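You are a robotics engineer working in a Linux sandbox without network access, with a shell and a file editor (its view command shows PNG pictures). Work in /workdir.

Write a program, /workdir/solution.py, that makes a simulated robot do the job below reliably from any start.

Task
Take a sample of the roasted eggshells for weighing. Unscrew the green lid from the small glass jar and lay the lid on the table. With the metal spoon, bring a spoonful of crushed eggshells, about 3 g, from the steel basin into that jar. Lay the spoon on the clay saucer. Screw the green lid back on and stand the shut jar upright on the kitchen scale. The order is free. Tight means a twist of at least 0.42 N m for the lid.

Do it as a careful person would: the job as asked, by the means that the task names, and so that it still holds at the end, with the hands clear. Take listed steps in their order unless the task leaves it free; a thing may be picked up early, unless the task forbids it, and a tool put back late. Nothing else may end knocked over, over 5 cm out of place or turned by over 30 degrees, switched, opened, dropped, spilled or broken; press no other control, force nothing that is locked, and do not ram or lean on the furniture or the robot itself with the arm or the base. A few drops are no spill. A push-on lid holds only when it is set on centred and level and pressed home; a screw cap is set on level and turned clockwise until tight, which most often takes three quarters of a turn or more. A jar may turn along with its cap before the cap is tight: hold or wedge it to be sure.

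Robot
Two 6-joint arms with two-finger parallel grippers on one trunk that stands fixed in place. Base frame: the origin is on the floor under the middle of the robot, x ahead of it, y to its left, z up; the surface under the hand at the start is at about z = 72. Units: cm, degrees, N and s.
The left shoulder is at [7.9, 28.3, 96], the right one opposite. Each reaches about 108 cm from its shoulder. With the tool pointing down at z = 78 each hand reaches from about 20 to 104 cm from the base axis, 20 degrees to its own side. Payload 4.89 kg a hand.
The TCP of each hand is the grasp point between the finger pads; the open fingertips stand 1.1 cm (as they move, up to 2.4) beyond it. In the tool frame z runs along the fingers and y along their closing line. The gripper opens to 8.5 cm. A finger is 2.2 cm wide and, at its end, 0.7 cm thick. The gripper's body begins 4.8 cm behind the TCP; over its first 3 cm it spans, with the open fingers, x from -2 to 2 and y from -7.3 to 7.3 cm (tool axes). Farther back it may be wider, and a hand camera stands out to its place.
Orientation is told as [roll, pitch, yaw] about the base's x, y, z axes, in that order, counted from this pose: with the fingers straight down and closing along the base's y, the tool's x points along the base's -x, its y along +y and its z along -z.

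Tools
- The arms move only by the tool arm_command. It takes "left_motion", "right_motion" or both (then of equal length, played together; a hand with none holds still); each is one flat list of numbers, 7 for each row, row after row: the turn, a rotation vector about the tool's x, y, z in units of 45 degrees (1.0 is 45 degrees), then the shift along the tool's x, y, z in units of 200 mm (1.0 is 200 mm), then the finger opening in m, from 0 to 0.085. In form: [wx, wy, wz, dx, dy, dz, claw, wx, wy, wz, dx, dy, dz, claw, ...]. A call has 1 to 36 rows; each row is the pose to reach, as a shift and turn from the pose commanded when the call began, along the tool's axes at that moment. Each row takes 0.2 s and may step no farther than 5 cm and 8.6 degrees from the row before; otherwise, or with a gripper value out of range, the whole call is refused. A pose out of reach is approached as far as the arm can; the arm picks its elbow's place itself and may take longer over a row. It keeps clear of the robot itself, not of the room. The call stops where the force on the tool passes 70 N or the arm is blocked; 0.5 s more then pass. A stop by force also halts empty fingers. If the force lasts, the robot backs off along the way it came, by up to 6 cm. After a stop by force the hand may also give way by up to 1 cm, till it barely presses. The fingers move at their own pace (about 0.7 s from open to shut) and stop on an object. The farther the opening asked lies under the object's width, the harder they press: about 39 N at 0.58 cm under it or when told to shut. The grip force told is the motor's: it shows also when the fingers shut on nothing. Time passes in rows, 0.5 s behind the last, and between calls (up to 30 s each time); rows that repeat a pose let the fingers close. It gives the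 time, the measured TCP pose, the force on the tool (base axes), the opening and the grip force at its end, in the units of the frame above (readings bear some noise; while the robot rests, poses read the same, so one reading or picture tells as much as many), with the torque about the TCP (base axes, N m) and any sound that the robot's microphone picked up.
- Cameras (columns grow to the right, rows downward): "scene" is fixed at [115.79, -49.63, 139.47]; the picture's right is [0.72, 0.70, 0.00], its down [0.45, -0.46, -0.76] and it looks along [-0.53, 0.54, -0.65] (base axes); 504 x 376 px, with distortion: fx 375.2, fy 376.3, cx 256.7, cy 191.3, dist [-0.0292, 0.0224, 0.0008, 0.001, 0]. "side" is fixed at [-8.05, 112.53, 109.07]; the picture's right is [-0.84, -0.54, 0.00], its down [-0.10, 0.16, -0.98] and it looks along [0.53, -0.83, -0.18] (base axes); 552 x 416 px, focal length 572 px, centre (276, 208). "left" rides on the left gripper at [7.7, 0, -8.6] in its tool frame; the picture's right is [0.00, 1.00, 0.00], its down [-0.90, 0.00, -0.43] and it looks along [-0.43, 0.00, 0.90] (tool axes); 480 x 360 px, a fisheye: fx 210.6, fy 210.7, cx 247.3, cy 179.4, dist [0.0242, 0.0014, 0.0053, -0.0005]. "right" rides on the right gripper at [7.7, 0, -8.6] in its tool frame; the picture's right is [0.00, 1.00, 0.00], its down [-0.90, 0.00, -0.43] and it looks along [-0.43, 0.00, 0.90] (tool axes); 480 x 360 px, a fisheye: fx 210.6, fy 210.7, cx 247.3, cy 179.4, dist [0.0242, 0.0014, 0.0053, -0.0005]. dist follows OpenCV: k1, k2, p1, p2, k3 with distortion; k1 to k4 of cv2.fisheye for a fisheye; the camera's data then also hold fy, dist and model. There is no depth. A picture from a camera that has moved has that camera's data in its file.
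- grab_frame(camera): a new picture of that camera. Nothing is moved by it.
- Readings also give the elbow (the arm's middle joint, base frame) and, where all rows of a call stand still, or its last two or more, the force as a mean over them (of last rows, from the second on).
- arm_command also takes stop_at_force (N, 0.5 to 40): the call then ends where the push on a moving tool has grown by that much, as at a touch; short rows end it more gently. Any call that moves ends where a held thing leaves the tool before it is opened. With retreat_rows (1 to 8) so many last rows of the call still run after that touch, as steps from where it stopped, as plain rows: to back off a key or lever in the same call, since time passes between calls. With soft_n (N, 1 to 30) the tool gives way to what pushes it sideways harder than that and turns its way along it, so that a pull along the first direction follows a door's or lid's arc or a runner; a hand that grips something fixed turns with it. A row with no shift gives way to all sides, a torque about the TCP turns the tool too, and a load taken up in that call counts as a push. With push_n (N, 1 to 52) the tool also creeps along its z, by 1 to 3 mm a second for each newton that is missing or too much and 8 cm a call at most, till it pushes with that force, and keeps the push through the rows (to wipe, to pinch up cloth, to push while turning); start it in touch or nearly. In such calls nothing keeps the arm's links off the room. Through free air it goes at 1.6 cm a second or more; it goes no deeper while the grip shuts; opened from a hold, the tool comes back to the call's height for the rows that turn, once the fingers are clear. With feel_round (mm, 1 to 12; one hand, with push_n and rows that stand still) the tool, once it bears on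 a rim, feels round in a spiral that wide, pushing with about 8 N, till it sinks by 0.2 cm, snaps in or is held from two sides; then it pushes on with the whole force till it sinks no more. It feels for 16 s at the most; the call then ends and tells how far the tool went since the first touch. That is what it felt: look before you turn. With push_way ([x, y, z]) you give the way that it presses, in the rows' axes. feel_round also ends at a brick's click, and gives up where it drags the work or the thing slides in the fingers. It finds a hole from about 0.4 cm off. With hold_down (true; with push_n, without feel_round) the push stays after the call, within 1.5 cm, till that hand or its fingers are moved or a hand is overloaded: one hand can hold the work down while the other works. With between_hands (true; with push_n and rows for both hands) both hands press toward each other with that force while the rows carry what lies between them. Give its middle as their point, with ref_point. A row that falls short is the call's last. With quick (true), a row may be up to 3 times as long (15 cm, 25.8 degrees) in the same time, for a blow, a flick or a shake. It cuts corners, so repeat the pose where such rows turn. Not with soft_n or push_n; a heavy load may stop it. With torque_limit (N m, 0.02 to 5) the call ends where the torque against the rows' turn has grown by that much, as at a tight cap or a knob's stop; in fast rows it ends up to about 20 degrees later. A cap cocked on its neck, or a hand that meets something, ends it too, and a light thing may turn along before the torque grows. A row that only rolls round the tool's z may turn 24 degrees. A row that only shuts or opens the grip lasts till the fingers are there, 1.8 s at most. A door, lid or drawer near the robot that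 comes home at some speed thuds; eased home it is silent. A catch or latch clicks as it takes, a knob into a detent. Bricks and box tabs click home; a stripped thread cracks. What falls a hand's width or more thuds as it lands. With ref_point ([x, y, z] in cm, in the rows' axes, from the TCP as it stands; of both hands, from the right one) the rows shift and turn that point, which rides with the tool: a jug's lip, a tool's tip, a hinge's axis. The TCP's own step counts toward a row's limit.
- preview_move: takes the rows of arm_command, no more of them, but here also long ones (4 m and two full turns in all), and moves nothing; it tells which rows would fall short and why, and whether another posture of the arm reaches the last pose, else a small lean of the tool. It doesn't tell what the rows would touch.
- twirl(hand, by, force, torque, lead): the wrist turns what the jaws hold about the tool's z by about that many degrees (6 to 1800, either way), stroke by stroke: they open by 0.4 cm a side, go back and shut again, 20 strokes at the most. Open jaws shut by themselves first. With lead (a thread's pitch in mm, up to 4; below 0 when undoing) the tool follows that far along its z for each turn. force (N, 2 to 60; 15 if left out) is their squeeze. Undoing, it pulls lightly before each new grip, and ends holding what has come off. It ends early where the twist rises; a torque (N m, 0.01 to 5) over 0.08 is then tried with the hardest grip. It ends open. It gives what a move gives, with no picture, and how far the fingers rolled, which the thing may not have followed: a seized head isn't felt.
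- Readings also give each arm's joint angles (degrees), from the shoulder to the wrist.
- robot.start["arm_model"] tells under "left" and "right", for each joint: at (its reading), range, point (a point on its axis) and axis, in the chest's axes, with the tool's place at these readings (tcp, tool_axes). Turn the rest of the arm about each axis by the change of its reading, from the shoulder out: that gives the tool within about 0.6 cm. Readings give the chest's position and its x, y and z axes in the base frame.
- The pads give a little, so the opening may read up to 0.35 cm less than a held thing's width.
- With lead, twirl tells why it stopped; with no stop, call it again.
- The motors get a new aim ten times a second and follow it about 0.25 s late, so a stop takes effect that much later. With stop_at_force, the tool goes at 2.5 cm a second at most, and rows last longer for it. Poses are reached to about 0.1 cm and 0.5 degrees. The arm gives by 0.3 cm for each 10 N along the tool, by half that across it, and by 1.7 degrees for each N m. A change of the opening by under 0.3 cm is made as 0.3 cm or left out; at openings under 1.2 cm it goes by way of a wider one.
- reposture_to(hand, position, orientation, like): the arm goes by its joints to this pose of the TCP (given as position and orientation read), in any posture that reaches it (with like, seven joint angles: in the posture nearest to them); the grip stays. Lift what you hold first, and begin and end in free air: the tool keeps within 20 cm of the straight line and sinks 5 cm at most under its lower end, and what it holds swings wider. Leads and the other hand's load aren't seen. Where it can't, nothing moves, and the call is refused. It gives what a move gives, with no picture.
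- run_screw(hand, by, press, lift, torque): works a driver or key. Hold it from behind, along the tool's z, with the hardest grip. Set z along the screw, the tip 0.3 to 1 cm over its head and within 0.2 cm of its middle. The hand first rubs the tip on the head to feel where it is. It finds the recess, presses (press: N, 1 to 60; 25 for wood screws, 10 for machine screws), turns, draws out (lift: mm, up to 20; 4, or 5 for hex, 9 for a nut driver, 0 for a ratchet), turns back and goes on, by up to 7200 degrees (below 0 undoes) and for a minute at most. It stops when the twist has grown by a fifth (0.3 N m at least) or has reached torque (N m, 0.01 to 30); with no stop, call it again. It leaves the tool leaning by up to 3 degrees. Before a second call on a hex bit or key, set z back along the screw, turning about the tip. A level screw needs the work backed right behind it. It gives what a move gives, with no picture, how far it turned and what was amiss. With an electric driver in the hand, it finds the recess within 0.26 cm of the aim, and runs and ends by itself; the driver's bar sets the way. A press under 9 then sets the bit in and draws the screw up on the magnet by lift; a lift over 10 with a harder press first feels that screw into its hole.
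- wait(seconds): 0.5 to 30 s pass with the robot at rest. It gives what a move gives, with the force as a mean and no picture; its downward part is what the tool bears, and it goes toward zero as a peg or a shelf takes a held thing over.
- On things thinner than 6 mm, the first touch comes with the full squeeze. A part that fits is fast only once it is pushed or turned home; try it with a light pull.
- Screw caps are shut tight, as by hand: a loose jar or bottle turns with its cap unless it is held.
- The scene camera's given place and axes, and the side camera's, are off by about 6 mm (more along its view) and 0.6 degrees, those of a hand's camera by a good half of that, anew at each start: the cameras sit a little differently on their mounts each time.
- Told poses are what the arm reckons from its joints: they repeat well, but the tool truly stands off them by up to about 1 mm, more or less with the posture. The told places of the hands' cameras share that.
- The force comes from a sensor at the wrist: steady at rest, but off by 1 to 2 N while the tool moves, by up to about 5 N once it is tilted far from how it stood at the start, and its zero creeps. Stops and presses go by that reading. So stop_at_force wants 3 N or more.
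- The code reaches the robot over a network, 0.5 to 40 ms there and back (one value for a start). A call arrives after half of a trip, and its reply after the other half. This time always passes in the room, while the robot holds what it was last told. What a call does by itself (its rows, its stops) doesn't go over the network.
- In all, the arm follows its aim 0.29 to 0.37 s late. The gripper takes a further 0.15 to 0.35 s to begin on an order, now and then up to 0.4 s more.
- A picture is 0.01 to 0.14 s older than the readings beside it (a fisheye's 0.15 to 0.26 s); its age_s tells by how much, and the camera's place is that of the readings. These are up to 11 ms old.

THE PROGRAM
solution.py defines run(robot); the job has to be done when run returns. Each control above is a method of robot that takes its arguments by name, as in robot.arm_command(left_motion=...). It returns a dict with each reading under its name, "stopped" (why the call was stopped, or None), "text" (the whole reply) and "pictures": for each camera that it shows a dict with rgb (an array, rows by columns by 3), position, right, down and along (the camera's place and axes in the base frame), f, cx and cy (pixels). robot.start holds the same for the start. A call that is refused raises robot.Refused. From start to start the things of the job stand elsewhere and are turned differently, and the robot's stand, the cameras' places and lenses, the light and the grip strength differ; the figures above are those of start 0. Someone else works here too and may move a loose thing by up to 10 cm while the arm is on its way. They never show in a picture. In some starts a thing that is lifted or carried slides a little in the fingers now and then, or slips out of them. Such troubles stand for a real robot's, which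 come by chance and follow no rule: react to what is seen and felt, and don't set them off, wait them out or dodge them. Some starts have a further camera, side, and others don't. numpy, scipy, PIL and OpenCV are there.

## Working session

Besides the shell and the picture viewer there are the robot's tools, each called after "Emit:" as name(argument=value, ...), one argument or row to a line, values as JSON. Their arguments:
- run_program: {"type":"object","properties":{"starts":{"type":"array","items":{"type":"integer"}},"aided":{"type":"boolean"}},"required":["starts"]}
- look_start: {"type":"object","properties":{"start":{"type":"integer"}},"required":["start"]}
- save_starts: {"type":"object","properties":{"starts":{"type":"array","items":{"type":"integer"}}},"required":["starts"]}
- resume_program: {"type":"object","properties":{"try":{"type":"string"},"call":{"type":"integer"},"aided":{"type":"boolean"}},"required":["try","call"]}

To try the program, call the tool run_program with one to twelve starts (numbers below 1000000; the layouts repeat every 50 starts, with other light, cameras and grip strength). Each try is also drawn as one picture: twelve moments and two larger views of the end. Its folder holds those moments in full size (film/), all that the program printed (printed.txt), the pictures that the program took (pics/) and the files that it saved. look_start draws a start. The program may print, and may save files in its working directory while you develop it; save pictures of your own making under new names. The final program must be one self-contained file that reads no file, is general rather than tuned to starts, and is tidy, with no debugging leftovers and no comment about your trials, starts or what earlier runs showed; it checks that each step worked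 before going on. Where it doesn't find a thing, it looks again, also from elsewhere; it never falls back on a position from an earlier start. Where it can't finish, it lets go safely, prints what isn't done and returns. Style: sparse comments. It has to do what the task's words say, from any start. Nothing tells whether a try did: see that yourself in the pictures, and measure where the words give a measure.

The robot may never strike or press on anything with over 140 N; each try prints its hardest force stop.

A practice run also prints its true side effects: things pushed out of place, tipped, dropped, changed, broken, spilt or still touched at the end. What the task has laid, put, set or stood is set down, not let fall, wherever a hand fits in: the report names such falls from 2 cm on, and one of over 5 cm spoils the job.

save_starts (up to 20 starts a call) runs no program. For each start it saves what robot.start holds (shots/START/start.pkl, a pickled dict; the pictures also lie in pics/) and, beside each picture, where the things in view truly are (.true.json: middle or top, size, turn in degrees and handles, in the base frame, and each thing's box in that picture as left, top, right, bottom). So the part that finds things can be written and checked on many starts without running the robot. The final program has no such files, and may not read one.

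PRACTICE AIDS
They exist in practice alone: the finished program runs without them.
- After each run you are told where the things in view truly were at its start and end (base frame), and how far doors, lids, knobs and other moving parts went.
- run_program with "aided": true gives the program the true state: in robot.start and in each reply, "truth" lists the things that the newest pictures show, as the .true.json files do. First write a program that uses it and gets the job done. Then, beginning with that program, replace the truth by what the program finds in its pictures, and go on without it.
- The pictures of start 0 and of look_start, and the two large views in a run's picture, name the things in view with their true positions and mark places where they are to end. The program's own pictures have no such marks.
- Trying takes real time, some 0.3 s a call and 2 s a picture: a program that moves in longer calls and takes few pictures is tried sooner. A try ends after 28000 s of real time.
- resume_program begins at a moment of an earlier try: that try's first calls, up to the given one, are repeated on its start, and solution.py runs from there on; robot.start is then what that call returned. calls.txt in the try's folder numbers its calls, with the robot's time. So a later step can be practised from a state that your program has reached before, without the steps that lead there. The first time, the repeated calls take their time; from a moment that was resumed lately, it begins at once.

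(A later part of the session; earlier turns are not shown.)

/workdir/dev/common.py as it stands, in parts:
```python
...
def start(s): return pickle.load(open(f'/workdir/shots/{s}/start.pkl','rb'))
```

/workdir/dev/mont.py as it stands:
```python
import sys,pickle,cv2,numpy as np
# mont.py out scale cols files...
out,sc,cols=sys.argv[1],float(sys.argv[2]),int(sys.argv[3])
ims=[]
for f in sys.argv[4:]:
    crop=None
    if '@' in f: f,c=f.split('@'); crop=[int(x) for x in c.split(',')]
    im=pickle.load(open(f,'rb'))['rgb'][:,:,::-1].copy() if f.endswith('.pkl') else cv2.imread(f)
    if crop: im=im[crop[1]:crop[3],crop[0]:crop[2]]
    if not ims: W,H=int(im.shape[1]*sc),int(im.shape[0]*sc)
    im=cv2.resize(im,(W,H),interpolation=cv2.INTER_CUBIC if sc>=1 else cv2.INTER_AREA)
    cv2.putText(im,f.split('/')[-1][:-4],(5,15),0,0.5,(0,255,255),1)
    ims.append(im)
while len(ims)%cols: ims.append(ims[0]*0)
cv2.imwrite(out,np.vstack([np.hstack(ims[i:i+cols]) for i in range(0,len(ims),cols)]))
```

View /workdir/dev/m.png

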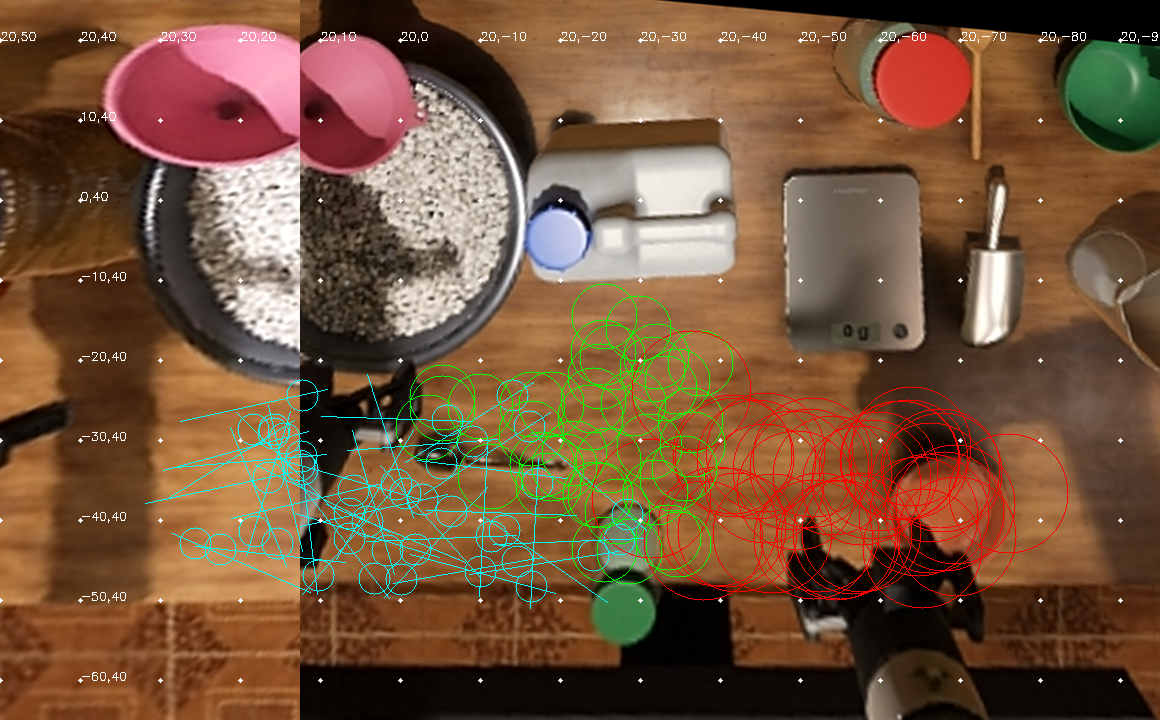

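```bash
cd /workdir/dev; cat > lib1.py <<'E'
import numpy as np, cv2, pickle, json
from scipy.spatial.transform import Rotation as Rot

DOWN = np.diag([-1.0, 1.0, -1.0])
UP = np.array([0,0,1.0])
def rot(axis, deg):
    return Rot.from_euler(axis, deg, degrees=True).as_matrix()
def V(*a): return np.array(a, float)
def way(deg): return V(np.cos(np.radians(deg)), np.sin(np.radians(deg)), 0)
def at(p, z): return V(p[0], p[1], z)
def wrap(a): return (a+180) % 360-180
def frame(yaw, pitch=0.0, roll=0.0):
    return rot('z', yaw) @ rot('y', pitch) @ rot('x', roll) @ DOWN

class Hand:
    def __init__(s, rig, name):
        s.rig, s.name = rig, name
        s.claw = 8.5 if s.read('finger_force') < 5 else 0.0
        if s.claw: s.claw = min(8.5, s.read('width'))
        s.aim = np.zeros(6)
        q = s.read('joint angles')
        s.aim[3] = q[6]-q[0]*1 if name=='left' else q[0]-q[6]
        s.aim = s.measured()
    def read(s, key): return s.rig.last[f'{s.name}_{key}']
    def measured(s):
        roll, pitch, yaw = s.read('orientation')
        return np.r_[s.read('position'), s.aim[3]+wrap(yaw-s.aim[3]), pitch, roll]
    @property
    def force(s): return np.array(s.read('contact_force'))
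    @property
    def torque(s): return np.array(s.read('wrist_torque'))
    def follow(s, path, **kw):
        for i in range(0, len(path), 36):
            part = np.array(path[i:i+36]); R0 = frame(*s.aim[3:]); rows = []
            for q in part:
                rows += [*Rot.from_matrix(R0.T@frame(*q[3:])).as_rotvec()/(np.pi/4), *(R0.T@(q[:3]-s.aim[:3])/20), s.claw/100]
            r = s.rig.call('arm_command', **{s.name+'_motion': [float(x) for x in rows]}, **kw)
            if r['stopped']:
                pts = np.vstack([s.aim, part]); t = np.arange(0, len(part)+1e-6, 0.02)
                dense = np.stack([np.interp(t, np.arange(len(pts)), c) for c in pts.T], 1)
                m = s.measured(); d = np.linalg.norm((dense-m)*[1,1,1,.15,.15,.15], axis=1)
                s.aim = dense[d.argmin()] if d.min() < 0.5 else m
                return r['stopped']
            s.aim = part[-1].copy()
    def move(s, p=None, yaw=None, pitch=None, roll=None, step=3.5, turn=7.5, hold=0, **kw):
        goal = s.aim.copy()
        if p is not None: goal[:3] = p
        for i, a in enumerate((yaw, pitch, roll)):
            if a is not None: goal[3+i] = a
        return s.follow(line(s.aim, goal, step, turn)+[goal]*hold, **kw)
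    def grip(s, w):
        s.claw = w; s.follow([s.aim]); return s.read('width')
    def show(s, tag=''):
        r = s.rig.last; h = s.name
        print(tag, 't', r['time'], h[0], r[h+'_position'], r[h+'_orientation'], 'F', r[h+'_contact_force'], 'T', r[h+'_wrist_torque'], 'w', r[h+'_width'], r[h+'_finger_force'], 'd', np.round(s.measured()-s.aim,2).tolist())
        x=[l[:150] for l in r['text'].split('\n') if not l.startswith(('left_','right_','time','chest','left joints','right joints','truth'))]
        if x: print('    ', x)
class Rig:
    def __init__(s, robot):
        s.robot = robot; s.last = robot.start
        s.left, s.right = Hand(s,'left'), Hand(s,'right')
    def call(s, name, **kw):
        r = getattr(s.robot, name)(**kw)
        if 'left_position' in r: s.last = r
        return r
    def look(s, cam, name=None):
        r = s.robot.grab_frame(camera=cam)
        pic = r['pictures'][cam]
        if name:
            d = dict(pic); d['pose'] = {'left': s.left.measured(), 'right': s.right.measured()}; d['truth'] = r.get('truth')
            pickle.dump(d, open(name+'.pkl', 'wb'))
        s.truth = r.get('truth')
        return pic
    def true(s, *names, cam='left', name=None):
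        s.look(cam, name); out=[]
        for n in names:
            t = tr(s.truth, n); out.append(t)
            print('    TRUE', {k:v for k,v in t.items() if k not in ('size','box')} if t else None)
        return out[0]
def line(a, b, step=3.5, turn=7.5):
    n = int(max(1, np.ceil(np.linalg.norm(b[:3]-a[:3])/step), np.ceil(np.linalg.norm(b[3:]-a[3:])/turn)))
    return [a+(b-a)*k/n for k in range(1, n+1)]
def tr(truth, name):
    for t in truth:
        if t['name']==name and not (name=='lid' and t['size'][0]>9): return t
E
cat > e3.py <<'E'
def run(robot):
    g = Rig(robot); L, R = g.left, g.right
    T = robot.start['truth']
    jar = V(*tr(T,'sample jar')['centre']); B = at(tr(T,'steel basin')['centre'],0)
    W = B+V(-21.5,-13,0)
    R.move([45,-25,100],0,0,0)
    L.move(at(jar,95),-90,0,0)
    L.move(at(jar,87)); jar = V(*g.true('sample jar')['centre'])
    L.move(at(jar,87)); L.move(at(jar,83.2)); L.grip(0); L.move(at(jar,84.5)); L.move(at(W,84.5)); L.move(at(W,83.2),step=0.5); L.grip(8.5); L.move(at(W,90))
    W = V(*g.true('sample jar')['centre'])
    hd = 90; u = way(hd)
    P = lambda back,z: at(W,z)-u*back
    R.move(P(12,92), hd, -60); R.move(P(4,80)); R.move(P(4,77.5), stop_at_force=4)
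    R.move(P(2.4,77.5), step=0.5); R.grip(7.7); R.show('chord'); R.grip(8.5)
    R.move(P(1.0,77.5), step=0.4); R.grip(0); R.show('held')
    z=83.2
    L.move(P(0,z), -135, stop_at_force=5); L.show('down')
    for k in range(8):
        L.move(hold=2); f0 = L.force
        L.grip(0); L.show('grip')
        L.move(P(0,z+0.1), -45); L.show('turned')
        L.move(P(0,z+0.5), step=0.2, hold=2); L.show('pull')
        g.true('lid')
        if L.force[2]-f0[2] > -2:
            L.move(P(0,z+0.9), step=0.2, hold=2); L.show('pull2')
            if L.force[2]-f0[2] > -2: break
        z += 0.1
        L.move(P(0,z)); L.grip(8.5); L.move(P(0,z), -135, turn=15)
    L.move(P(0,87), step=0.5); L.show('off'); g.true('lid','sample jar', name='lid_held')
    D = B+V(-37,-20,0)
    L.move(at(D,87), -45); L.move(at(D,76)); L.move(at(D,73.0), step=0.3, stop_at_force=3); L.show('lid down')
    L.grip(8.5); L.move(at(D,85)); g.true('lid', name='lid_table')
    L.move(at(D,92)); L.move(at(W,92),-90); g.true('sample jar', name='jar_open')
    L.move([45,30,92]); sp = g.true('spoon', name='sp0')
    for h in (82, 79, 79):
        G = V(*sp['centre'])-way(sp['yaw'])*2.0
        yaw = wrap(sp['yaw']+180+15)-15
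        L.claw = 3.0
        L.move(at(G,max(h,L.aim[2])), yaw, 15)
        L.move(at(G,h)); sp = g.true('spoon', name=f'sp{h}')
    G = V(*sp['centre'])-way(sp['yaw'])*2.5
    L.move(at(G,76)); L.grip(2.2)
    L.move(at(G,74), step=0.3, stop_at_force=3); L.show('table')
    L.move(L.aim[:3]+UP*0.2); L.show('up'); g.true('spoon', name='sp_pre')
    L.grip(0); L.show('spoon grip'); g.true('spoon', name='sp_grip')
    L.move(at(G,90)); L.show('lifted'); g.true('spoon', name='sp_held')
    g.look('side','side1')
E
cat lib1.py e3.py > ../solution.py
```

```text
(no output)
```

Emit:
run_program(
  starts=[3],
  aided=true,
)

```text
start 3: the program ran to its end; ended at 111 s after 84 calls; force stops 0; side effects: tablespoon is still touched; spare jar is still touched; picture: runs/005_start3/film.png
truly, at the start (base frame, cm): sample jar middle [45.2, -4.1, 77.4], turned -110.0 degrees; spoon middle [46.8, 43.8, 72.9], turned 45.0 degrees; steel basin middle [80.0, 30.0, 77.3], turned -90.0 degrees; plant saucer middle [38.5, -22.4, 73.4], turned -107.0 degrees; kitchen scale pan top [73.3, -26.5, 73.8], turned -88.0 degrees; big vinegar bottle middle [83.1, 59.3, 91.3], turned -46.0 degrees; kitchen scale tare button middle [63.1, -32.3, 73.9], slid to -0.0 (shut 0.0, open 0.2); kitchen scale middle [71.5, -26.5, 72.9], turned -88.0 degrees; lid middle [96.5, -30.0, 88.4], turned -105.0 degrees; funnel middle [92.1, 33.6, 84.3], turned -115.0 degrees; hand scoop middle [71.5, -43.5, 74.1], turned -4.0 degrees; small batch jar middle [96.5, -30.0, 80.4], turned -105.0 degrees; measuring jug middle [70.0, -60.0, 79.2], turned -110.0 degrees; blue canister cap middle [80.8, 7.6, 90.7], turned -87.0 degrees; plastic canister middle [81.2, 0.0, 81.9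], turned -87.0 degrees; wooden spoon middle [95.0, -42.0, 72.8], turned 0.0 degrees
truly, at the end (base frame, cm): sample jar middle [58.5, 17.3, 77.4], turned -106.0 degrees; spoon middle [46.7, 43.8, 88.1], turned 45.0 degrees; steel basin middle [80.0, 30.0, 77.3], turned -90.0 degrees; plant saucer middle [38.5, -22.4, 73.4], turned -107.0 degrees; kitchen scale pan top [73.3, -26.5, 73.8], turned -88.0 degrees; lid middle [42.8, 10.1, 72.7], turned -116.0 degrees; blue canister cap middle [80.8, 7.6, 90.7], turned -87.0 degrees; plastic canister middle [81.2, 0.0, 81.9], turned -87.0 degrees; funnel middle [92.1, 33.6, 84.3], turned -115.0 degrees; big vinegar bottle middle [83.1, 59.3, 91.3], turned -46.0 degrees; kitchen scale middle [71.5, -26.5, 72.9], turned -88.0 degrees
truly, parts that move: kitchen scale tare button slides from 0 (shut) to 2 (open) mm: -0 at the start, -0 to -0 on the way, -0 at the end
ame': 'lid', 'centre': [58.3, 17.2, 86.1], 'yaw': -111.0, 'tilt': 0, 'foot_top_z': [85.4, 86.9]}
    TRUE {'name': 'sample jar', 'centre': [58.5, 17.3, 77.4], 'yaw': -106.0, 'tilt': 0, 'foot_top_z': [72.0, 82.8]}
lid down t 88.5 l [42.97, 10.01, 73.59] [-0.1, -0.1, -45.2] F [-0.3, -0.3, 0.7] T [0.02, -0.08, 0.01] w 7.11 37.7 d [-0.03, 0.01, 0.0, -0.2, -0.1, -0.1]
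     ["stopped in row 10 (left hand): the force on the tool changed by as much as was asked; the commanded pose now lies on the row's line, as far along as t"]
    TRUE {'name': 'lid', 'centre': [42.8, 10.1, 72.7], 'yaw': -116.0, 'tilt': 0, 'foot_top_z': [72.0, 73.5]}
    TRUE {'name': 'sample jar', 'centre': [58.5, 17.3, 77.4], 'yaw': -106.0, 'tilt': 0, 'foot_top_z': [72.0, 82.8]}
    TRUE {'name': 'spoon', 'centre': [46.8, 43.8, 72.9], 'yaw': 45.0, 'tilt': 0, 'foot_top_z': [72.0, 73.8], 'handles': [[45.0, 41.9, 72.8]]}
    TRUE {'name': 'spoon', 'centre': [46.8, 43.8, 72.9], 'yaw': 45.0, 'tilt': 0, 'foot_top_z': [72.0, 73.8], 'handles': [[45.0, 41.9, 72.8]]}
    TRUE {'name': 'spoon', 'centre': [46.8, 43.8, 72.9], 'yaw': 45.0, 'tilt': 0, 'foot_top_z': [72.0, 73.8], 'handles': [[45.0, 41.9, 72.8]]}
    TRUE {'name': 'spoon', 'centre': [46.8, 43.8, 72.9], 'yaw': 45.0, 'tilt': 0, 'foot_top_z': [72.0, 73.8], 'handles': [[45.0, 41.9, 72.8]]}
table t 106.9 l [44.99, 42.05, 74.58] [0.0, 15.0, -135.1] F [0.5, -0.8, 0.0] T [0.13, 0.06, 0.07] w 2.16 0.1 d [-0.04, 0.02, -0.0, -0.1, 0.0, 0.0]
     ["stopped in row 7 (left hand): the force on the tool changed by as much as was asked; the commanded pose now lies on the row's line, as far along as th"]
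up t 107.8 l [45.0, 42.05, 74.79] [0.0, 15.0, -135.1] F [0.6, -0.6, 0.0] T [0.12, 0.11, 0.08] w 2.16 0.0 d [-0.03, 0.02, 0.01, -0.1, 0.0, 0.0]
    TRUE {'name': 'spoon', 'centre': [46.8, 43.8, 72.9], 'yaw': 45.0, 'tilt': 0, 'foot_top_z': [72.0, 73.8], 'handles': [[45.0, 41.9, 72.8]]}
spoon grip t 109.2 l [45.01, 42.05, 74.8] [0.0, 15.0, -135.1] F [0.0, -0.4, 0.3] T [0.1, 0.06, 0.05] w 0.95 39.9 d [-0.02, 0.02, 0.02, -0.1, 0.0, 0.0]
    TRUE {'name': 'spoon', 'centre': [46.8, 43.8, 72.9], 'yaw': 45.0, 'tilt': 0, 'foot_top_z': [72.0, 73.8], 'handles': [[44.9, 42.0, 72.8]]}
lifted t 110.9 l [44.92, 42.02, 90.03] [-0.1, 14.9, -135.1] F [0.2, -0.3, -1.1] T [0.07, 0.04, 0.02] w 0.95 39.8 d [-0.11, -0.01, 0.03, -0.1, -0.1, -0.1]
    TRUE {'name': 'spoon', 'centre': [46.7, 43.8, 88.1], 'yaw': 45.0, 'tilt': 0, 'foot_top_z': [87.2, 89.0], 'handles': [[44.8, 41.9, 88.1]]}
```

```bash
cd /workdir/dev; R=../runs/005_start3; head -28 $R/printed.txt | cut -c1-170; python3 mont.py m.png 1.2 3 $R/{lid_held,lid_table,jar_open,sp79,sp_grip,sp_held}.pkl
```

```text
    TRUE {'name': 'sample jar', 'centre': [45.2, -4.1, 77.4], 'yaw': -110.0, 'tilt': 0, 'foot_top_z': [72.0, 82.8]}
    TRUE {'name': 'sample jar', 'centre': [58.5, 17.0, 77.4], 'yaw': -110.0, 'tilt': 0, 'foot_top_z': [72.0, 82.8]}
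chord t 27.1 r [58.5, 14.61, 77.52] [0.0, -60.0, 89.9] F [1.8, -0.8, -0.5] T [0.16, 0.08, 0.17] w 8.01 14.7 d [0.0, 0.01, 0.02, -0.1, 0.0, 0.0]
held t 31.7 r [58.53, 15.98, 77.53] [0.0, -60.1, 89.9] F [1.6, -1.1, 1.5] T [0.19, 0.13, 0.25] w 8.15 38.9 d [0.03, -0.02, 0.03, -0.1, -0.1, 0.0]
down t 35.0 l [58.46, 16.99, 83.22] [-0.3, 0.0, -134.8] F [0.0, 0.0, 0.3] T [0.01, 0.0, 0.03] w 8.51 0.1 d [-0.04, -0.01, 0.02, 0.2, 0.0, -0.3]
grip t 38.3 l [58.49, 16.97, 83.27] [-0.1, 0.1, -134.8] F [-0.2, 0.0, 2.8] T [0.02, -0.02, 0.02] w 7.0 39.3 d [-0.01, -0.03, 0.07, 0.2, 0.1, -0.1]
turned t 41.3 l [58.56, 17.1, 83.37] [0.2, -0.1, -45.0] F [3.9, 2.6, 2.3] T [0.05, 0.07, -0.06] w 7.0 39.5 d [0.06, 0.1, 0.07, 0.0, -0.1, 0.2]
pull t 43.0 l [58.52, 17.13, 83.44] [0.3, -0.1, -45.0] F [2.7, 2.6, -5.6] T [0.08, -0.09, -0.06] w 7.0 39.9 d [0.02, 0.13, -0.26, 0.0, -0.1, 0.3]
    TRUE {'name': 'lid', 'centre': [58.4, 17.2, 82.6], 'yaw': -20.0, 'tilt': 0, 'foot_top_z': [81.8, 83.4]}
grip t 50.2 l [58.46, 17.08, 83.33] [-0.2, -0.1, -134.9] F [-2.6, 0.8, 0.8] T [0.06, 0.09, 0.02] w 7.17 39.8 d [-0.04, 0.08, 0.03, 0.1, -0.1, -0.2]
turned t 53.2 l [58.57, 17.08, 83.47] [0.3, -0.2, -45.1] F [3.7, 3.0, 0.0] T [-0.03, -0.01, -0.06] w 7.17 39.2 d [0.07, 0.08, 0.07, -0.1, -0.2, 0.3]
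pull t 54.9 l [58.54, 17.08, 83.54] [0.3, -0.1, -45.1] F [3.7, 2.2, -6.6] T [0.0, -0.02, -0.02] w 7.17 39.5 d [0.04, 0.08, -0.26, -0.1, -0.1, 0.3]
    TRUE {'name': 'lid', 'centre': [58.4, 17.2, 82.7], 'yaw': 69.0, 'tilt': 0, 'foot_top_z': [81.9, 83.5]}
grip t 62.2 l [58.4, 17.05, 83.48] [-0.2, -0.1, -135.0] F [-3.5, 1.3, 3.4] T [0.05, 0.09, -0.01] w 7.03 39.6 d [-0.1, 0.05, 0.08, 0.0, -0.1, -0.2]
turned t 65.2 l [58.61, 17.05, 83.6] [0.3, -0.2, -45.0] F [3.6, 2.0, 2.1] T [0.08, -0.07, -0.06] w 7.03 39.0 d [0.11, 0.05, 0.1, 0.0, -0.2, 0.3]
pull t 66.8 l [58.59, 17.06, 83.64] [0.3, -0.2, -45.0] F [4.1, 1.8, -6.1] T [0.01, -0.19, -0.05] w 7.03 39.3 d [0.09, 0.06, -0.26, 0.0, -0.2, 0.3]
    TRUE {'name': 'lid', 'centre': [58.4, 17.3, 82.8], 'yaw': 159.0, 'tilt': 0, 'foot_top_z': [82.0, 83.6]}
grip t 74.7 l [58.45, 17.05, 83.59] [-0.2, 0.1, -135.0] F [-3.6, 3.7, 4.5] T [0.14, 0.2, -0.01] w 7.17 39.4 d [-0.05, 0.05, 0.09, 0.0, 0.1, -0.2]
turned t 77.7 l [58.54, 17.09, 83.61] [0.1, -0.2, -44.9] F [4.3, 1.7, -0.5] T [0.04, -0.02, -0.01] w 7.17 39.1 d [0.04, 0.09, 0.01, 0.1, -0.2, 0.1]
pull t 79.4 l [58.52, 17.02, 84.0] [0.0, -0.1, -45.2] F [1.2, -0.1, -0.4] T [0.07, -0.03, 0.0] w 7.17 39.3 d [0.02, 0.02, 0.0, -0.2, -0.1, 0.0]
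    TRUE {'name': 'lid', 'centre': [58.4, 17.2, 83.1], 'yaw': -111.0, 'tilt': 0, 'foot_top_z': [82.3, 83.9]}
pull2 t 81.0 l [58.53, 17.04, 84.37] [0.0, -0.1, -45.2] F [0.8, -0.1, -1.4] T [0.04, 0.01, 0.01] w 7.17 39.7 d [0.03, 0.04, -0.03, -0.2, -0.1, 0.0]
off t 82.9 l [58.5, 17.01, 87.01] [0.0, -0.1, -45.2] F [-0.3, -0.1, -0.3] T [0.01, -0.05, 0.01] w 7.17 39.6 d [0.0, 0.01, 0.01, -0.2, -0.1, 0.0]
    TRUE {'name': 'lid', 'centre': [58.3, 17.2, 86.1], 'yaw': -111.0, 'tilt': 0, 'foot_top_z': [85.4, 86.9]}
    TRUE {'name': 'sample jar', 'centre': [58.5, 17.3, 77.4], 'yaw': -106.0, 'tilt': 0, 'foot_top_z': [72.0, 82.8]}
lid down t 88.5 l [42.97, 10.01, 73.59] [-0.1, -0.1, -45.2] F [-0.3, -0.3, 0.7] T [0.02, -0.08, 0.01] w 7.11 37.7 d [-0.03, 0.01, 0.0, -0.2, -0.1, -0.1]
     ["stopped in row 10 (left hand): the force on the tool changed by as much as was asked; the commanded pose now lies on the row's line, as far along as t"]
    TRUE {'name': 'lid', 'centre': [42.8, 10.1, 72.7], 'yaw': -116.0, 'tilt': 0, 'foot_top_z': [72.0, 73.5]}
```

View /workdir/dev/m.png

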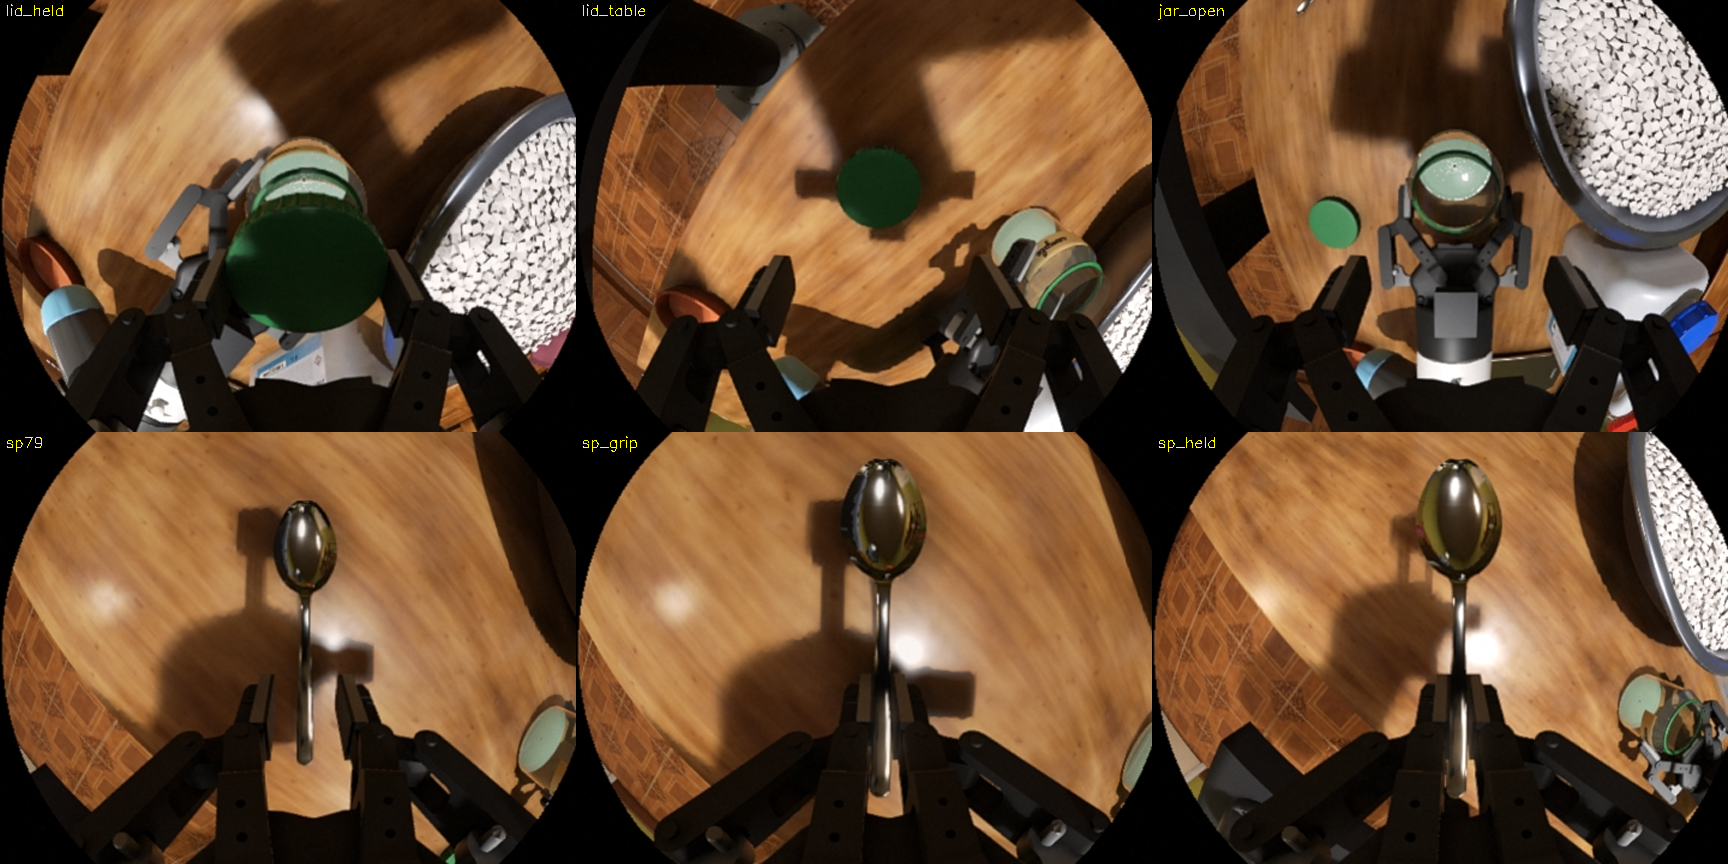

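```bash
cd /workdir/dev; tail -3 ../runs/005_start3/calls.txt; cat > e4.py <<'E'
def run(robot):
    g = Rig(robot); L, R = g.left, g.right
    B = V(80,30,0); W = V(58.5,17.3,0); h = 30.6
    def pose(c, dip): return np.r_[c-rot('z',h)@rot('y',dip)@V(8.8,0,-1.3), h-180, 15-dip, 0]
    def sweep(keys, step=0.8, turn=4, **kw):
        path=[]
        for a,b in zip(keys,keys[1:]):
            path += line(np.r_[a[0],a[1],0,0], np.r_[b[0],b[1],0,0], step, turn)
        return L.follow([pose(q[:3],q[3]) for q in path], **kw)
    C = lambda r,z: at(B,z)-way(h)*r
    q = pose(C(9,90),0); L.move(at(L.aim,91.5)); L.move(q[:3],*q[3:])
    keys=[(C(9,90),0),(C(9.5,87),30),(C(8.5,84.2),30),(C(5.5,83.8),15),(C(4.5,84.5),3),(C(4.5,89),0)]
    for i in range(len(keys)-1):
        sweep(keys[i:i+2], **({'stop_at_force':8} if 0<i<4 else {})); L.show(i); g.true('spoon', name=f'k{i}')
    print(g.truth)
    g.look('side','side1')
    M = lambda r,z: at(W,z)+way(h)*r
    keys=[(C(4.5,89),0),(M(-1.0,86),0),(M(-1.0,85.5),25),(M(-0.7,84.8),45),(M(-0.3,84.5),60),(M(0,84.5),75)]
    for i in range(len(keys)-1):
        sweep(keys[i:i+2], step=1.5); L.show(i); g.true('spoon', name=f'p{i}'); print(L.read('joint angles'))
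    g.look('right','jar_r')
    sweep([(M(0,84.5),75),(M(0,89),60),(M(0,90),0)],step=2,turn=7); g.true('sample jar', name='end')
    print(g.truth)
E
cat lib1.py e4.py > ../solution.py
```

```text
82 110.9 s arm_command
83 110.9 s grab_frame
84 111.0 s grab_frame
```

Emit:
resume_program(
  try="005_start3",
  call=82,
  aided=true,
)

```text
start 3: the program ran to its end; ended at 137 s after 26 calls; force stops 0; side effects: tablespoon is still touched; spare jar is still touched; something was spilt; picture: runs/006_start3/film.png
truly, at the start (base frame, cm): sample jar middle [45.2, -4.1, 77.4], turned -110.0 degrees; spoon middle [46.8, 43.8, 72.9], turned 45.0 degrees; steel basin middle [80.0, 30.0, 77.3], turned -90.0 degrees; plant saucer middle [38.5, -22.4, 73.4], turned -107.0 degrees; kitchen scale pan top [73.3, -26.5, 73.8], turned -88.0 degrees; big vinegar bottle middle [83.1, 59.3, 91.3], turned -46.0 degrees; kitchen scale tare button middle [63.1, -32.3, 73.9], slid to -0.0 (shut 0.0, open 0.2); kitchen scale middle [71.5, -26.5, 72.9], turned -88.0 degrees; lid middle [96.5, -30.0, 88.4], turned -105.0 degrees; funnel middle [92.1, 33.6, 84.3], turned -115.0 degrees; hand scoop middle [71.5, -43.5, 74.1], turned -4.0 degrees; small batch jar middle [96.5, -30.0, 80.4], turned -105.0 degrees; measuring jug middle [70.0, -60.0, 79.2], turned -110.0 degrees; blue canister cap middle [80.8, 7.6, 90.7], turned -87.0 degrees; plastic canister middle [81.2, 0.0, 81.9], turned -87.0 degrees; wooden spoon middle [95.0, -42.0, 72.8], turned 0.0 degrees
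truly, at the end (base frame, cm): sample jar middle [58.5, 17.3, 77.4], turned -106.0 degrees; spoon middle [53.2, 14.1, 89.1], turned 31.0 degrees; steel basin middle [80.0, 30.0, 77.3], turned -90.0 degrees; plant saucer middle [38.5, -22.4, 73.4], turned -107.0 degrees; kitchen scale pan top [73.3, -26.5, 73.8], turned -88.0 degrees; lid middle [42.8, 10.1, 72.7], turned -116.0 degrees; blue canister cap middle [80.8, 7.6, 90.7], turned -87.0 degrees; plastic canister middle [81.2, 0.0, 81.9], turned -87.0 degrees; funnel middle [91.8, 33.5, 83.9], turned -108.0 degrees; kitchen scale middle [71.5, -26.5, 72.9], turned -88.0 degrees
truly, parts that move: kitchen scale tare button slides from 0 (shut) to 2 (open) mm: -0 at the start, -0 to -0 on the way, -0 at the end
.1, 83.0, -135.0]
2 t 130.7 l [53.37, 14.27, 91.95] [0.1, -29.9, -149.5] F [-0.4, 0.0, -0.6] T [-0.06, -0.04, 0.01] w 0.95 40.3 d [0.04, 0.03, 0.01, -0.1, 0.1, 0.1]
    TRUE {'name': 'spoon', 'centre': [53.6, 14.4, 88.7], 'yaw': 32.0, 'tilt': 50, 'foot_top_z': [80.8, 96.5], 'handles': [[52.1, 13.5, 90.6]]}
[7.9, 22.6, 0.0, 95.1, 93.5, 71.8, -145.4]
3 t 132.2 l [55.53, 15.53, 92.8] [0.2, -44.9, -149.5] F [-0.8, 0.6, 0.0] T [-0.11, -0.11, 0.11] w 0.95 39.5 d [0.11, 0.05, 0.03, -0.1, 0.1, 0.2]
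    TRUE {'name': 'spoon', 'centre': [55.0, 15.2, 89.6], 'yaw': 32.0, 'tilt': 65, 'foot_top_z': [80.6, 98.6], 'handles': [[54.0, 14.6, 91.9]]}
[3.8, 30.8, 0.0, 83.6, 75.1, 66.3, -154.1]
4 t 133.8 l [57.72, 16.85, 93.29] [0.3, -59.9, -149.4] F [-0.2, 0.1, -0.8] T [-0.1, 0.02, 0.05] w 0.95 39.4 d [0.1, 0.07, -0.05, 0.0, 0.1, 0.3]
    TRUE {'name': 'spoon', 'centre': [56.4, 16.1, 90.4], 'yaw': 34.0, 'tilt': 80, 'foot_top_z': [80.9, 99.9], 'handles': [[56.0, 15.8, 92.9]]}
[0.8, 40.9, 0.0, 70.7, 55.8, 62.9, -163.0]
    TRUE {'name': 'sample jar', 'centre': [58.5, 17.3, 77.4], 'yaw': -106.0, 'tilt': 0, 'foot_top_z': [72.0, 82.8]}
[{'name': 'sample jar', 'centre': [58.5, 17.3, 77.4], 'size': [8.4, 8.4, 10.8], 'yaw': -106.0, 'tilt': 0, 'foot_top_z': [72.0, 82.8]}, {'name': 'spoon', 'centre': [53.2, 14.1, 89.1], 'size': [18.9, 3.9, 1.8], 'yaw': 31.0, 'tilt': 5, 'foot_top_z': [87.4, 90.9], 'handles': [[50.9, 12.8, 89.3]]}, {'name': 'steel basin', 'centre': [80.0, 30.0, 77.3], 'size': [36.1, 36.1, 10.6], 'yaw': -90.0, 'tilt': 0, 'foot_top_z': [72.0, 82.6]}, {'name': 'plant saucer', 'centre': [38.5, -22.4, 73.4], 'size': [15.0, 15.0, 2.8], 'yaw': -107.0, 'tilt': 0, 'foot_top_z': [72.0, 74.8]}, {'name': 'kitchen scale pan', 'top': [73.3, -26.5, 73.8], 'size': [14.6, 14.0], 'yaw': -88.0}, {'name': 'lid', 'centre': [42.8, 10.1, 72.7], 'size': [7.2, 7.1, 1.5], 'yaw': -116.0, 'tilt': 0, 'foot_top_z': [72.0, 73.5]}, {'name': 'blue canister cap', 'centre': [80.8, 7.6, 90.7], 'size': [6.2, 6.2, 1.9], 'yaw': -87.0, 'tilt': 0, 'foot_top_z': [89.8, 91.7]}, {'name': 'plastic canister', 'centre': [81.2, 0.0, 81.9], 'size': [22.5, 15.0, 19.9], 'yaw': -87.0, 'tilt': 0, 'foot_top_z': [72.0, 91.9], 'handles': [[81.5, -4.3, 90.2]]}, {'name': 'funnel', 'centre': [91.8, 33.5, 83.9], 'size': [15.8, 13.5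, 14.1], 'yaw': -108.0, 'tilt': 50, 'foot_top_z': [71.8, 96.0]}, {'name': 'kitchen scale', 'centre': [71.5, -26.5, 72.9], 'size': [17.0, 22.0, 1.8], 'yaw': -88.0, 'tilt': 0, 'foot_top_z': [72.0, 73.8]}]
```

```bash
cd /workdir/dev; R=../runs/006_start3; head -16 $R/printed.txt | cut -c1-170; python3 mont.py m.png 1 4 $R/{k0,k1,k2,k3,k4,p0,p1,p2,p3,p4,jar_r,end}.pkl
```

```text
0 t 116.4 l [65.94, 21.73, 92.53] [0.0, -15.1, -149.3] F [-0.6, -0.4, -0.1] T [0.0, -0.1, 0.01] w 0.95 39.8 d [0.12, 0.11, 0.0, 0.1, -0.1, 0.0]
    TRUE {'name': 'spoon', 'centre': [66.9, 22.4, 89.5], 'yaw': 32.0, 'tilt': 32, 'foot_top_z': [83.7, 95.4], 'handles': [[65.0, 21.2, 90.9]]}
1 t 118.3 l [66.81, 22.14, 89.76] [0.0, -14.9, -149.3] F [-0.7, -0.8, 0.8] T [0.09, -0.12, 0.0] w 0.95 39.6 d [0.13, 0.02, 0.03, 0.1, 0.1, 0.0]
    TRUE {'name': 'spoon', 'centre': [67.8, 22.8, 86.8], 'yaw': 32.0, 'tilt': 32, 'foot_top_z': [80.9, 92.6], 'handles': [[65.9, 21.6, 88.1]]}
2 t 120.1 l [68.31, 23.12, 87.33] [0.1, 0.3, -149.4] F [-1.0, -0.4, 0.1] T [-0.03, -0.03, 0.02] w 0.95 39.5 d [0.07, 0.08, -0.0, 0.0, 0.3, 0.1]
    TRUE {'name': 'spoon', 'centre': [69.9, 24.1, 84.8], 'yaw': 31.0, 'tilt': 17, 'foot_top_z': [81.1, 88.4], 'handles': [[67.8, 22.8, 85.5]]}
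3 t 121.4 l [68.75, 23.34, 86.25] [0.2, 12.3, -149.4] F [-0.3, -0.5, -0.4] T [0.03, 0.03, 0.04] w 0.95 39.8 d [0.13, 0.07, -0.01, 0.0, 0.3, 0.2]
    TRUE {'name': 'spoon', 'centre': [70.8, 24.6, 84.1], 'yaw': 31.0, 'tilt': 5, 'foot_top_z': [82.4, 85.9], 'handles': [[68.6, 23.2, 84.3]]}
4 t 123.3 l [68.66, 23.31, 90.27] [0.1, 14.8, -149.4] F [-0.2, -0.4, -1.1] T [0.07, 0.0, 0.02] w 0.95 40.8 d [0.11, 0.08, -0.03, 0.0, -0.2, 0.1]
    TRUE {'name': 'spoon', 'centre': [70.8, 24.6, 88.3], 'yaw': 31.0, 'tilt': 3, 'foot_top_z': [87.0, 89.6], 'handles': [[68.5, 23.2, 88.3]]}
[{'name': 'sample jar', 'centre': [58.5, 17.3, 77.4], 'size': [8.4, 8.4, 10.8], 'yaw': -106.0, 'tilt': 0, 'foot_top_z': [72.0, 82.8]}, {'name': 'spoon', 'centre': [70.8, 
0 t 127.0 l [50.24, 12.33, 87.32] [0.2, 14.9, -149.3] F [0.1, -0.1, -0.8] T [0.04, 0.06, 0.03] w 0.95 39.8 d [0.18, 0.02, 0.02, 0.1, -0.1, 0.2]
    TRUE {'name': 'spoon', 'centre': [52.3, 13.6, 85.2], 'yaw': 31.0, 'tilt': 5, 'foot_top_z': [83.4, 86.9], 'handles': [[50.1, 12.3, 85.4]]}
[24.9, 15.6, 0.0, 119.4, 143.7, 102.1, -125.4]
1 t 129.0 l [51.33, 13.02, 90.4] [-0.1, -10.0, -149.4] F [-0.2, -0.4, -0.4] T [0.02, -0.01, -0.01] w 0.95 39.8 d [0.08, 0.01, 0.0, 0.0, 0.0, -0.1]
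    TRUE {'name': 'spoon', 'centre': [52.4, 13.8, 87.4], 'yaw': 31.0, 'tilt': 30, 'foot_top_z': [81.8, 92.9], 'handles': [[50.5, 12.5, 88.7]]}
```

View /workdir/dev/m.png

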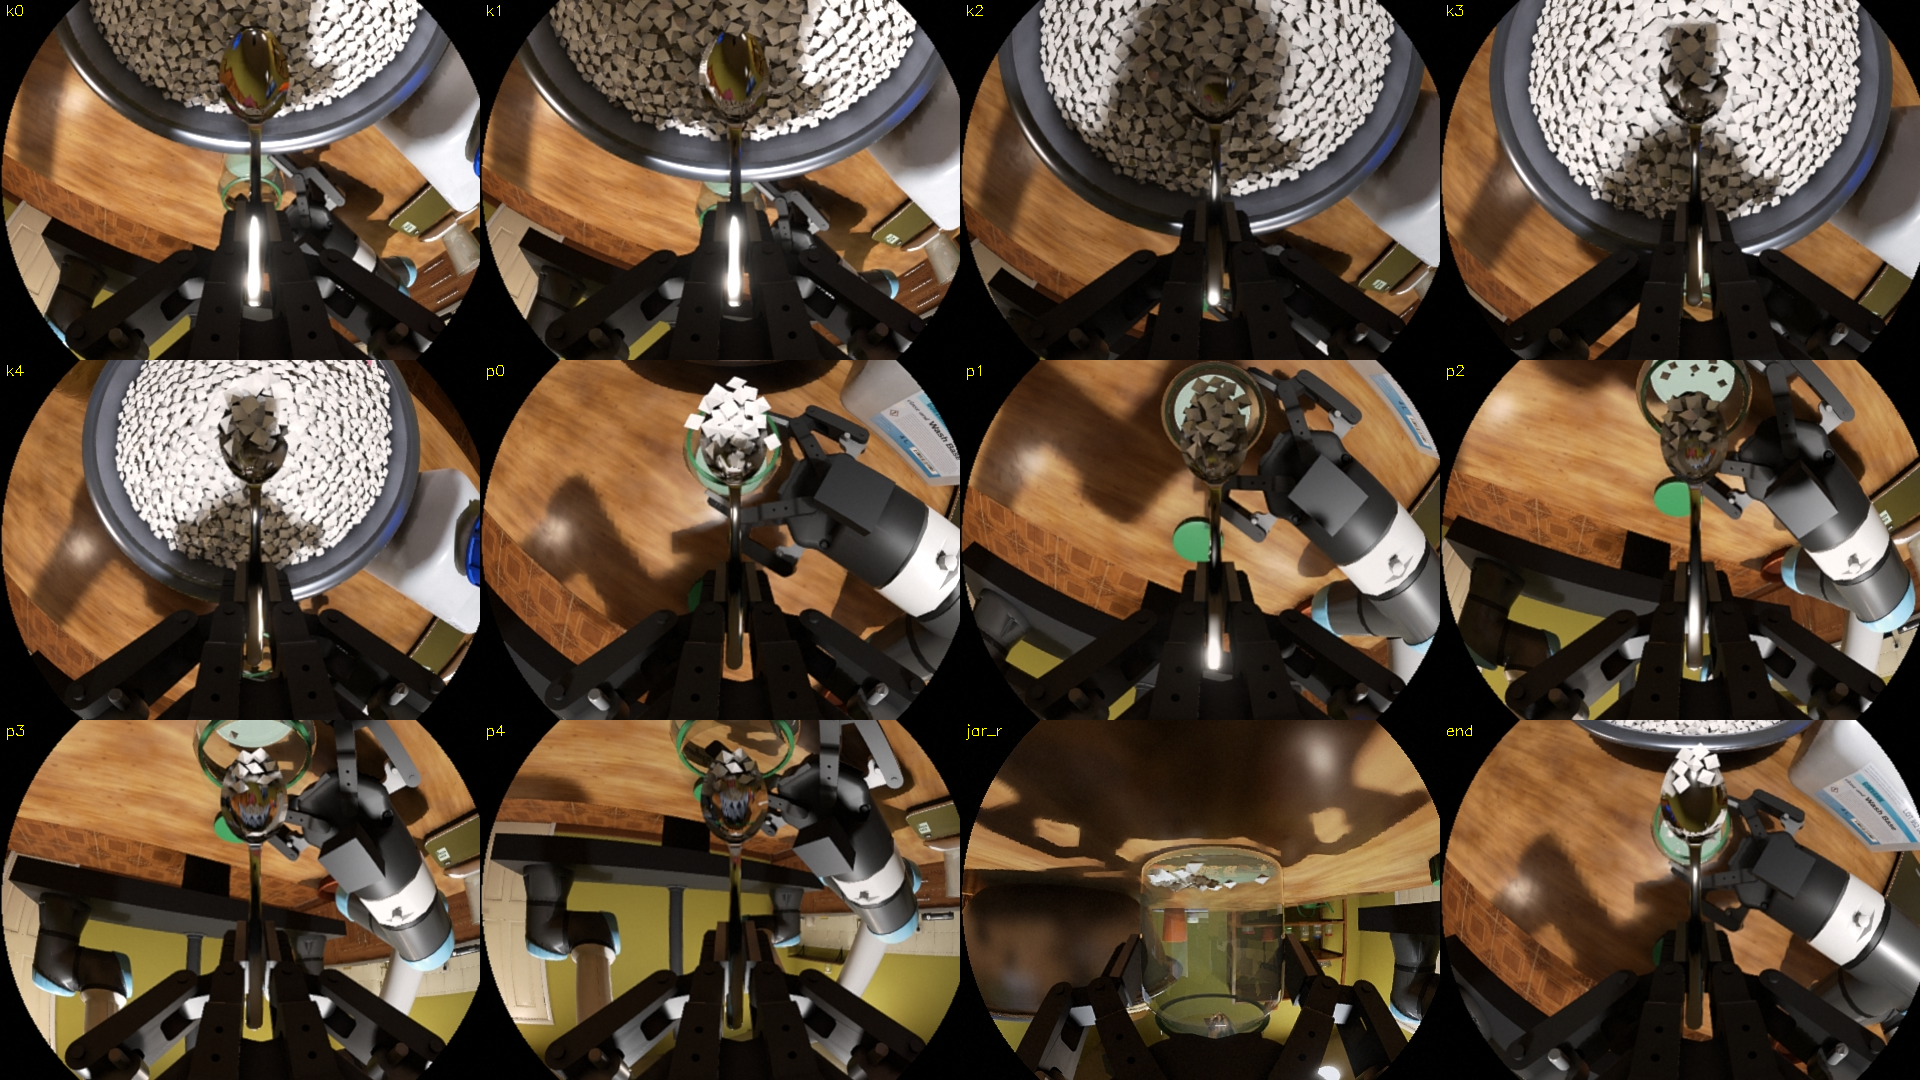

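```bash
cd /workdir/dev; R=../runs/006_start3; ls $R/film; python3 mont.py m.png 4 4 $R/{k4,p0,p1,p2,p3,p4,end}.pkl@195,0,315,140 $R/jar_r.pkl@175,90,325,265; python3 mont.py m2.png 2 2 $R/side1.pkl $R/film/11*.png
```

```text
00_0s.png
01_11s.png
02_23s.png
03_35s.png
04_47s.png
05_59s.png
06_78s.png
07_89s.png
08_99s.png
09_111s.png
10_127s.png
11_137s.png
```

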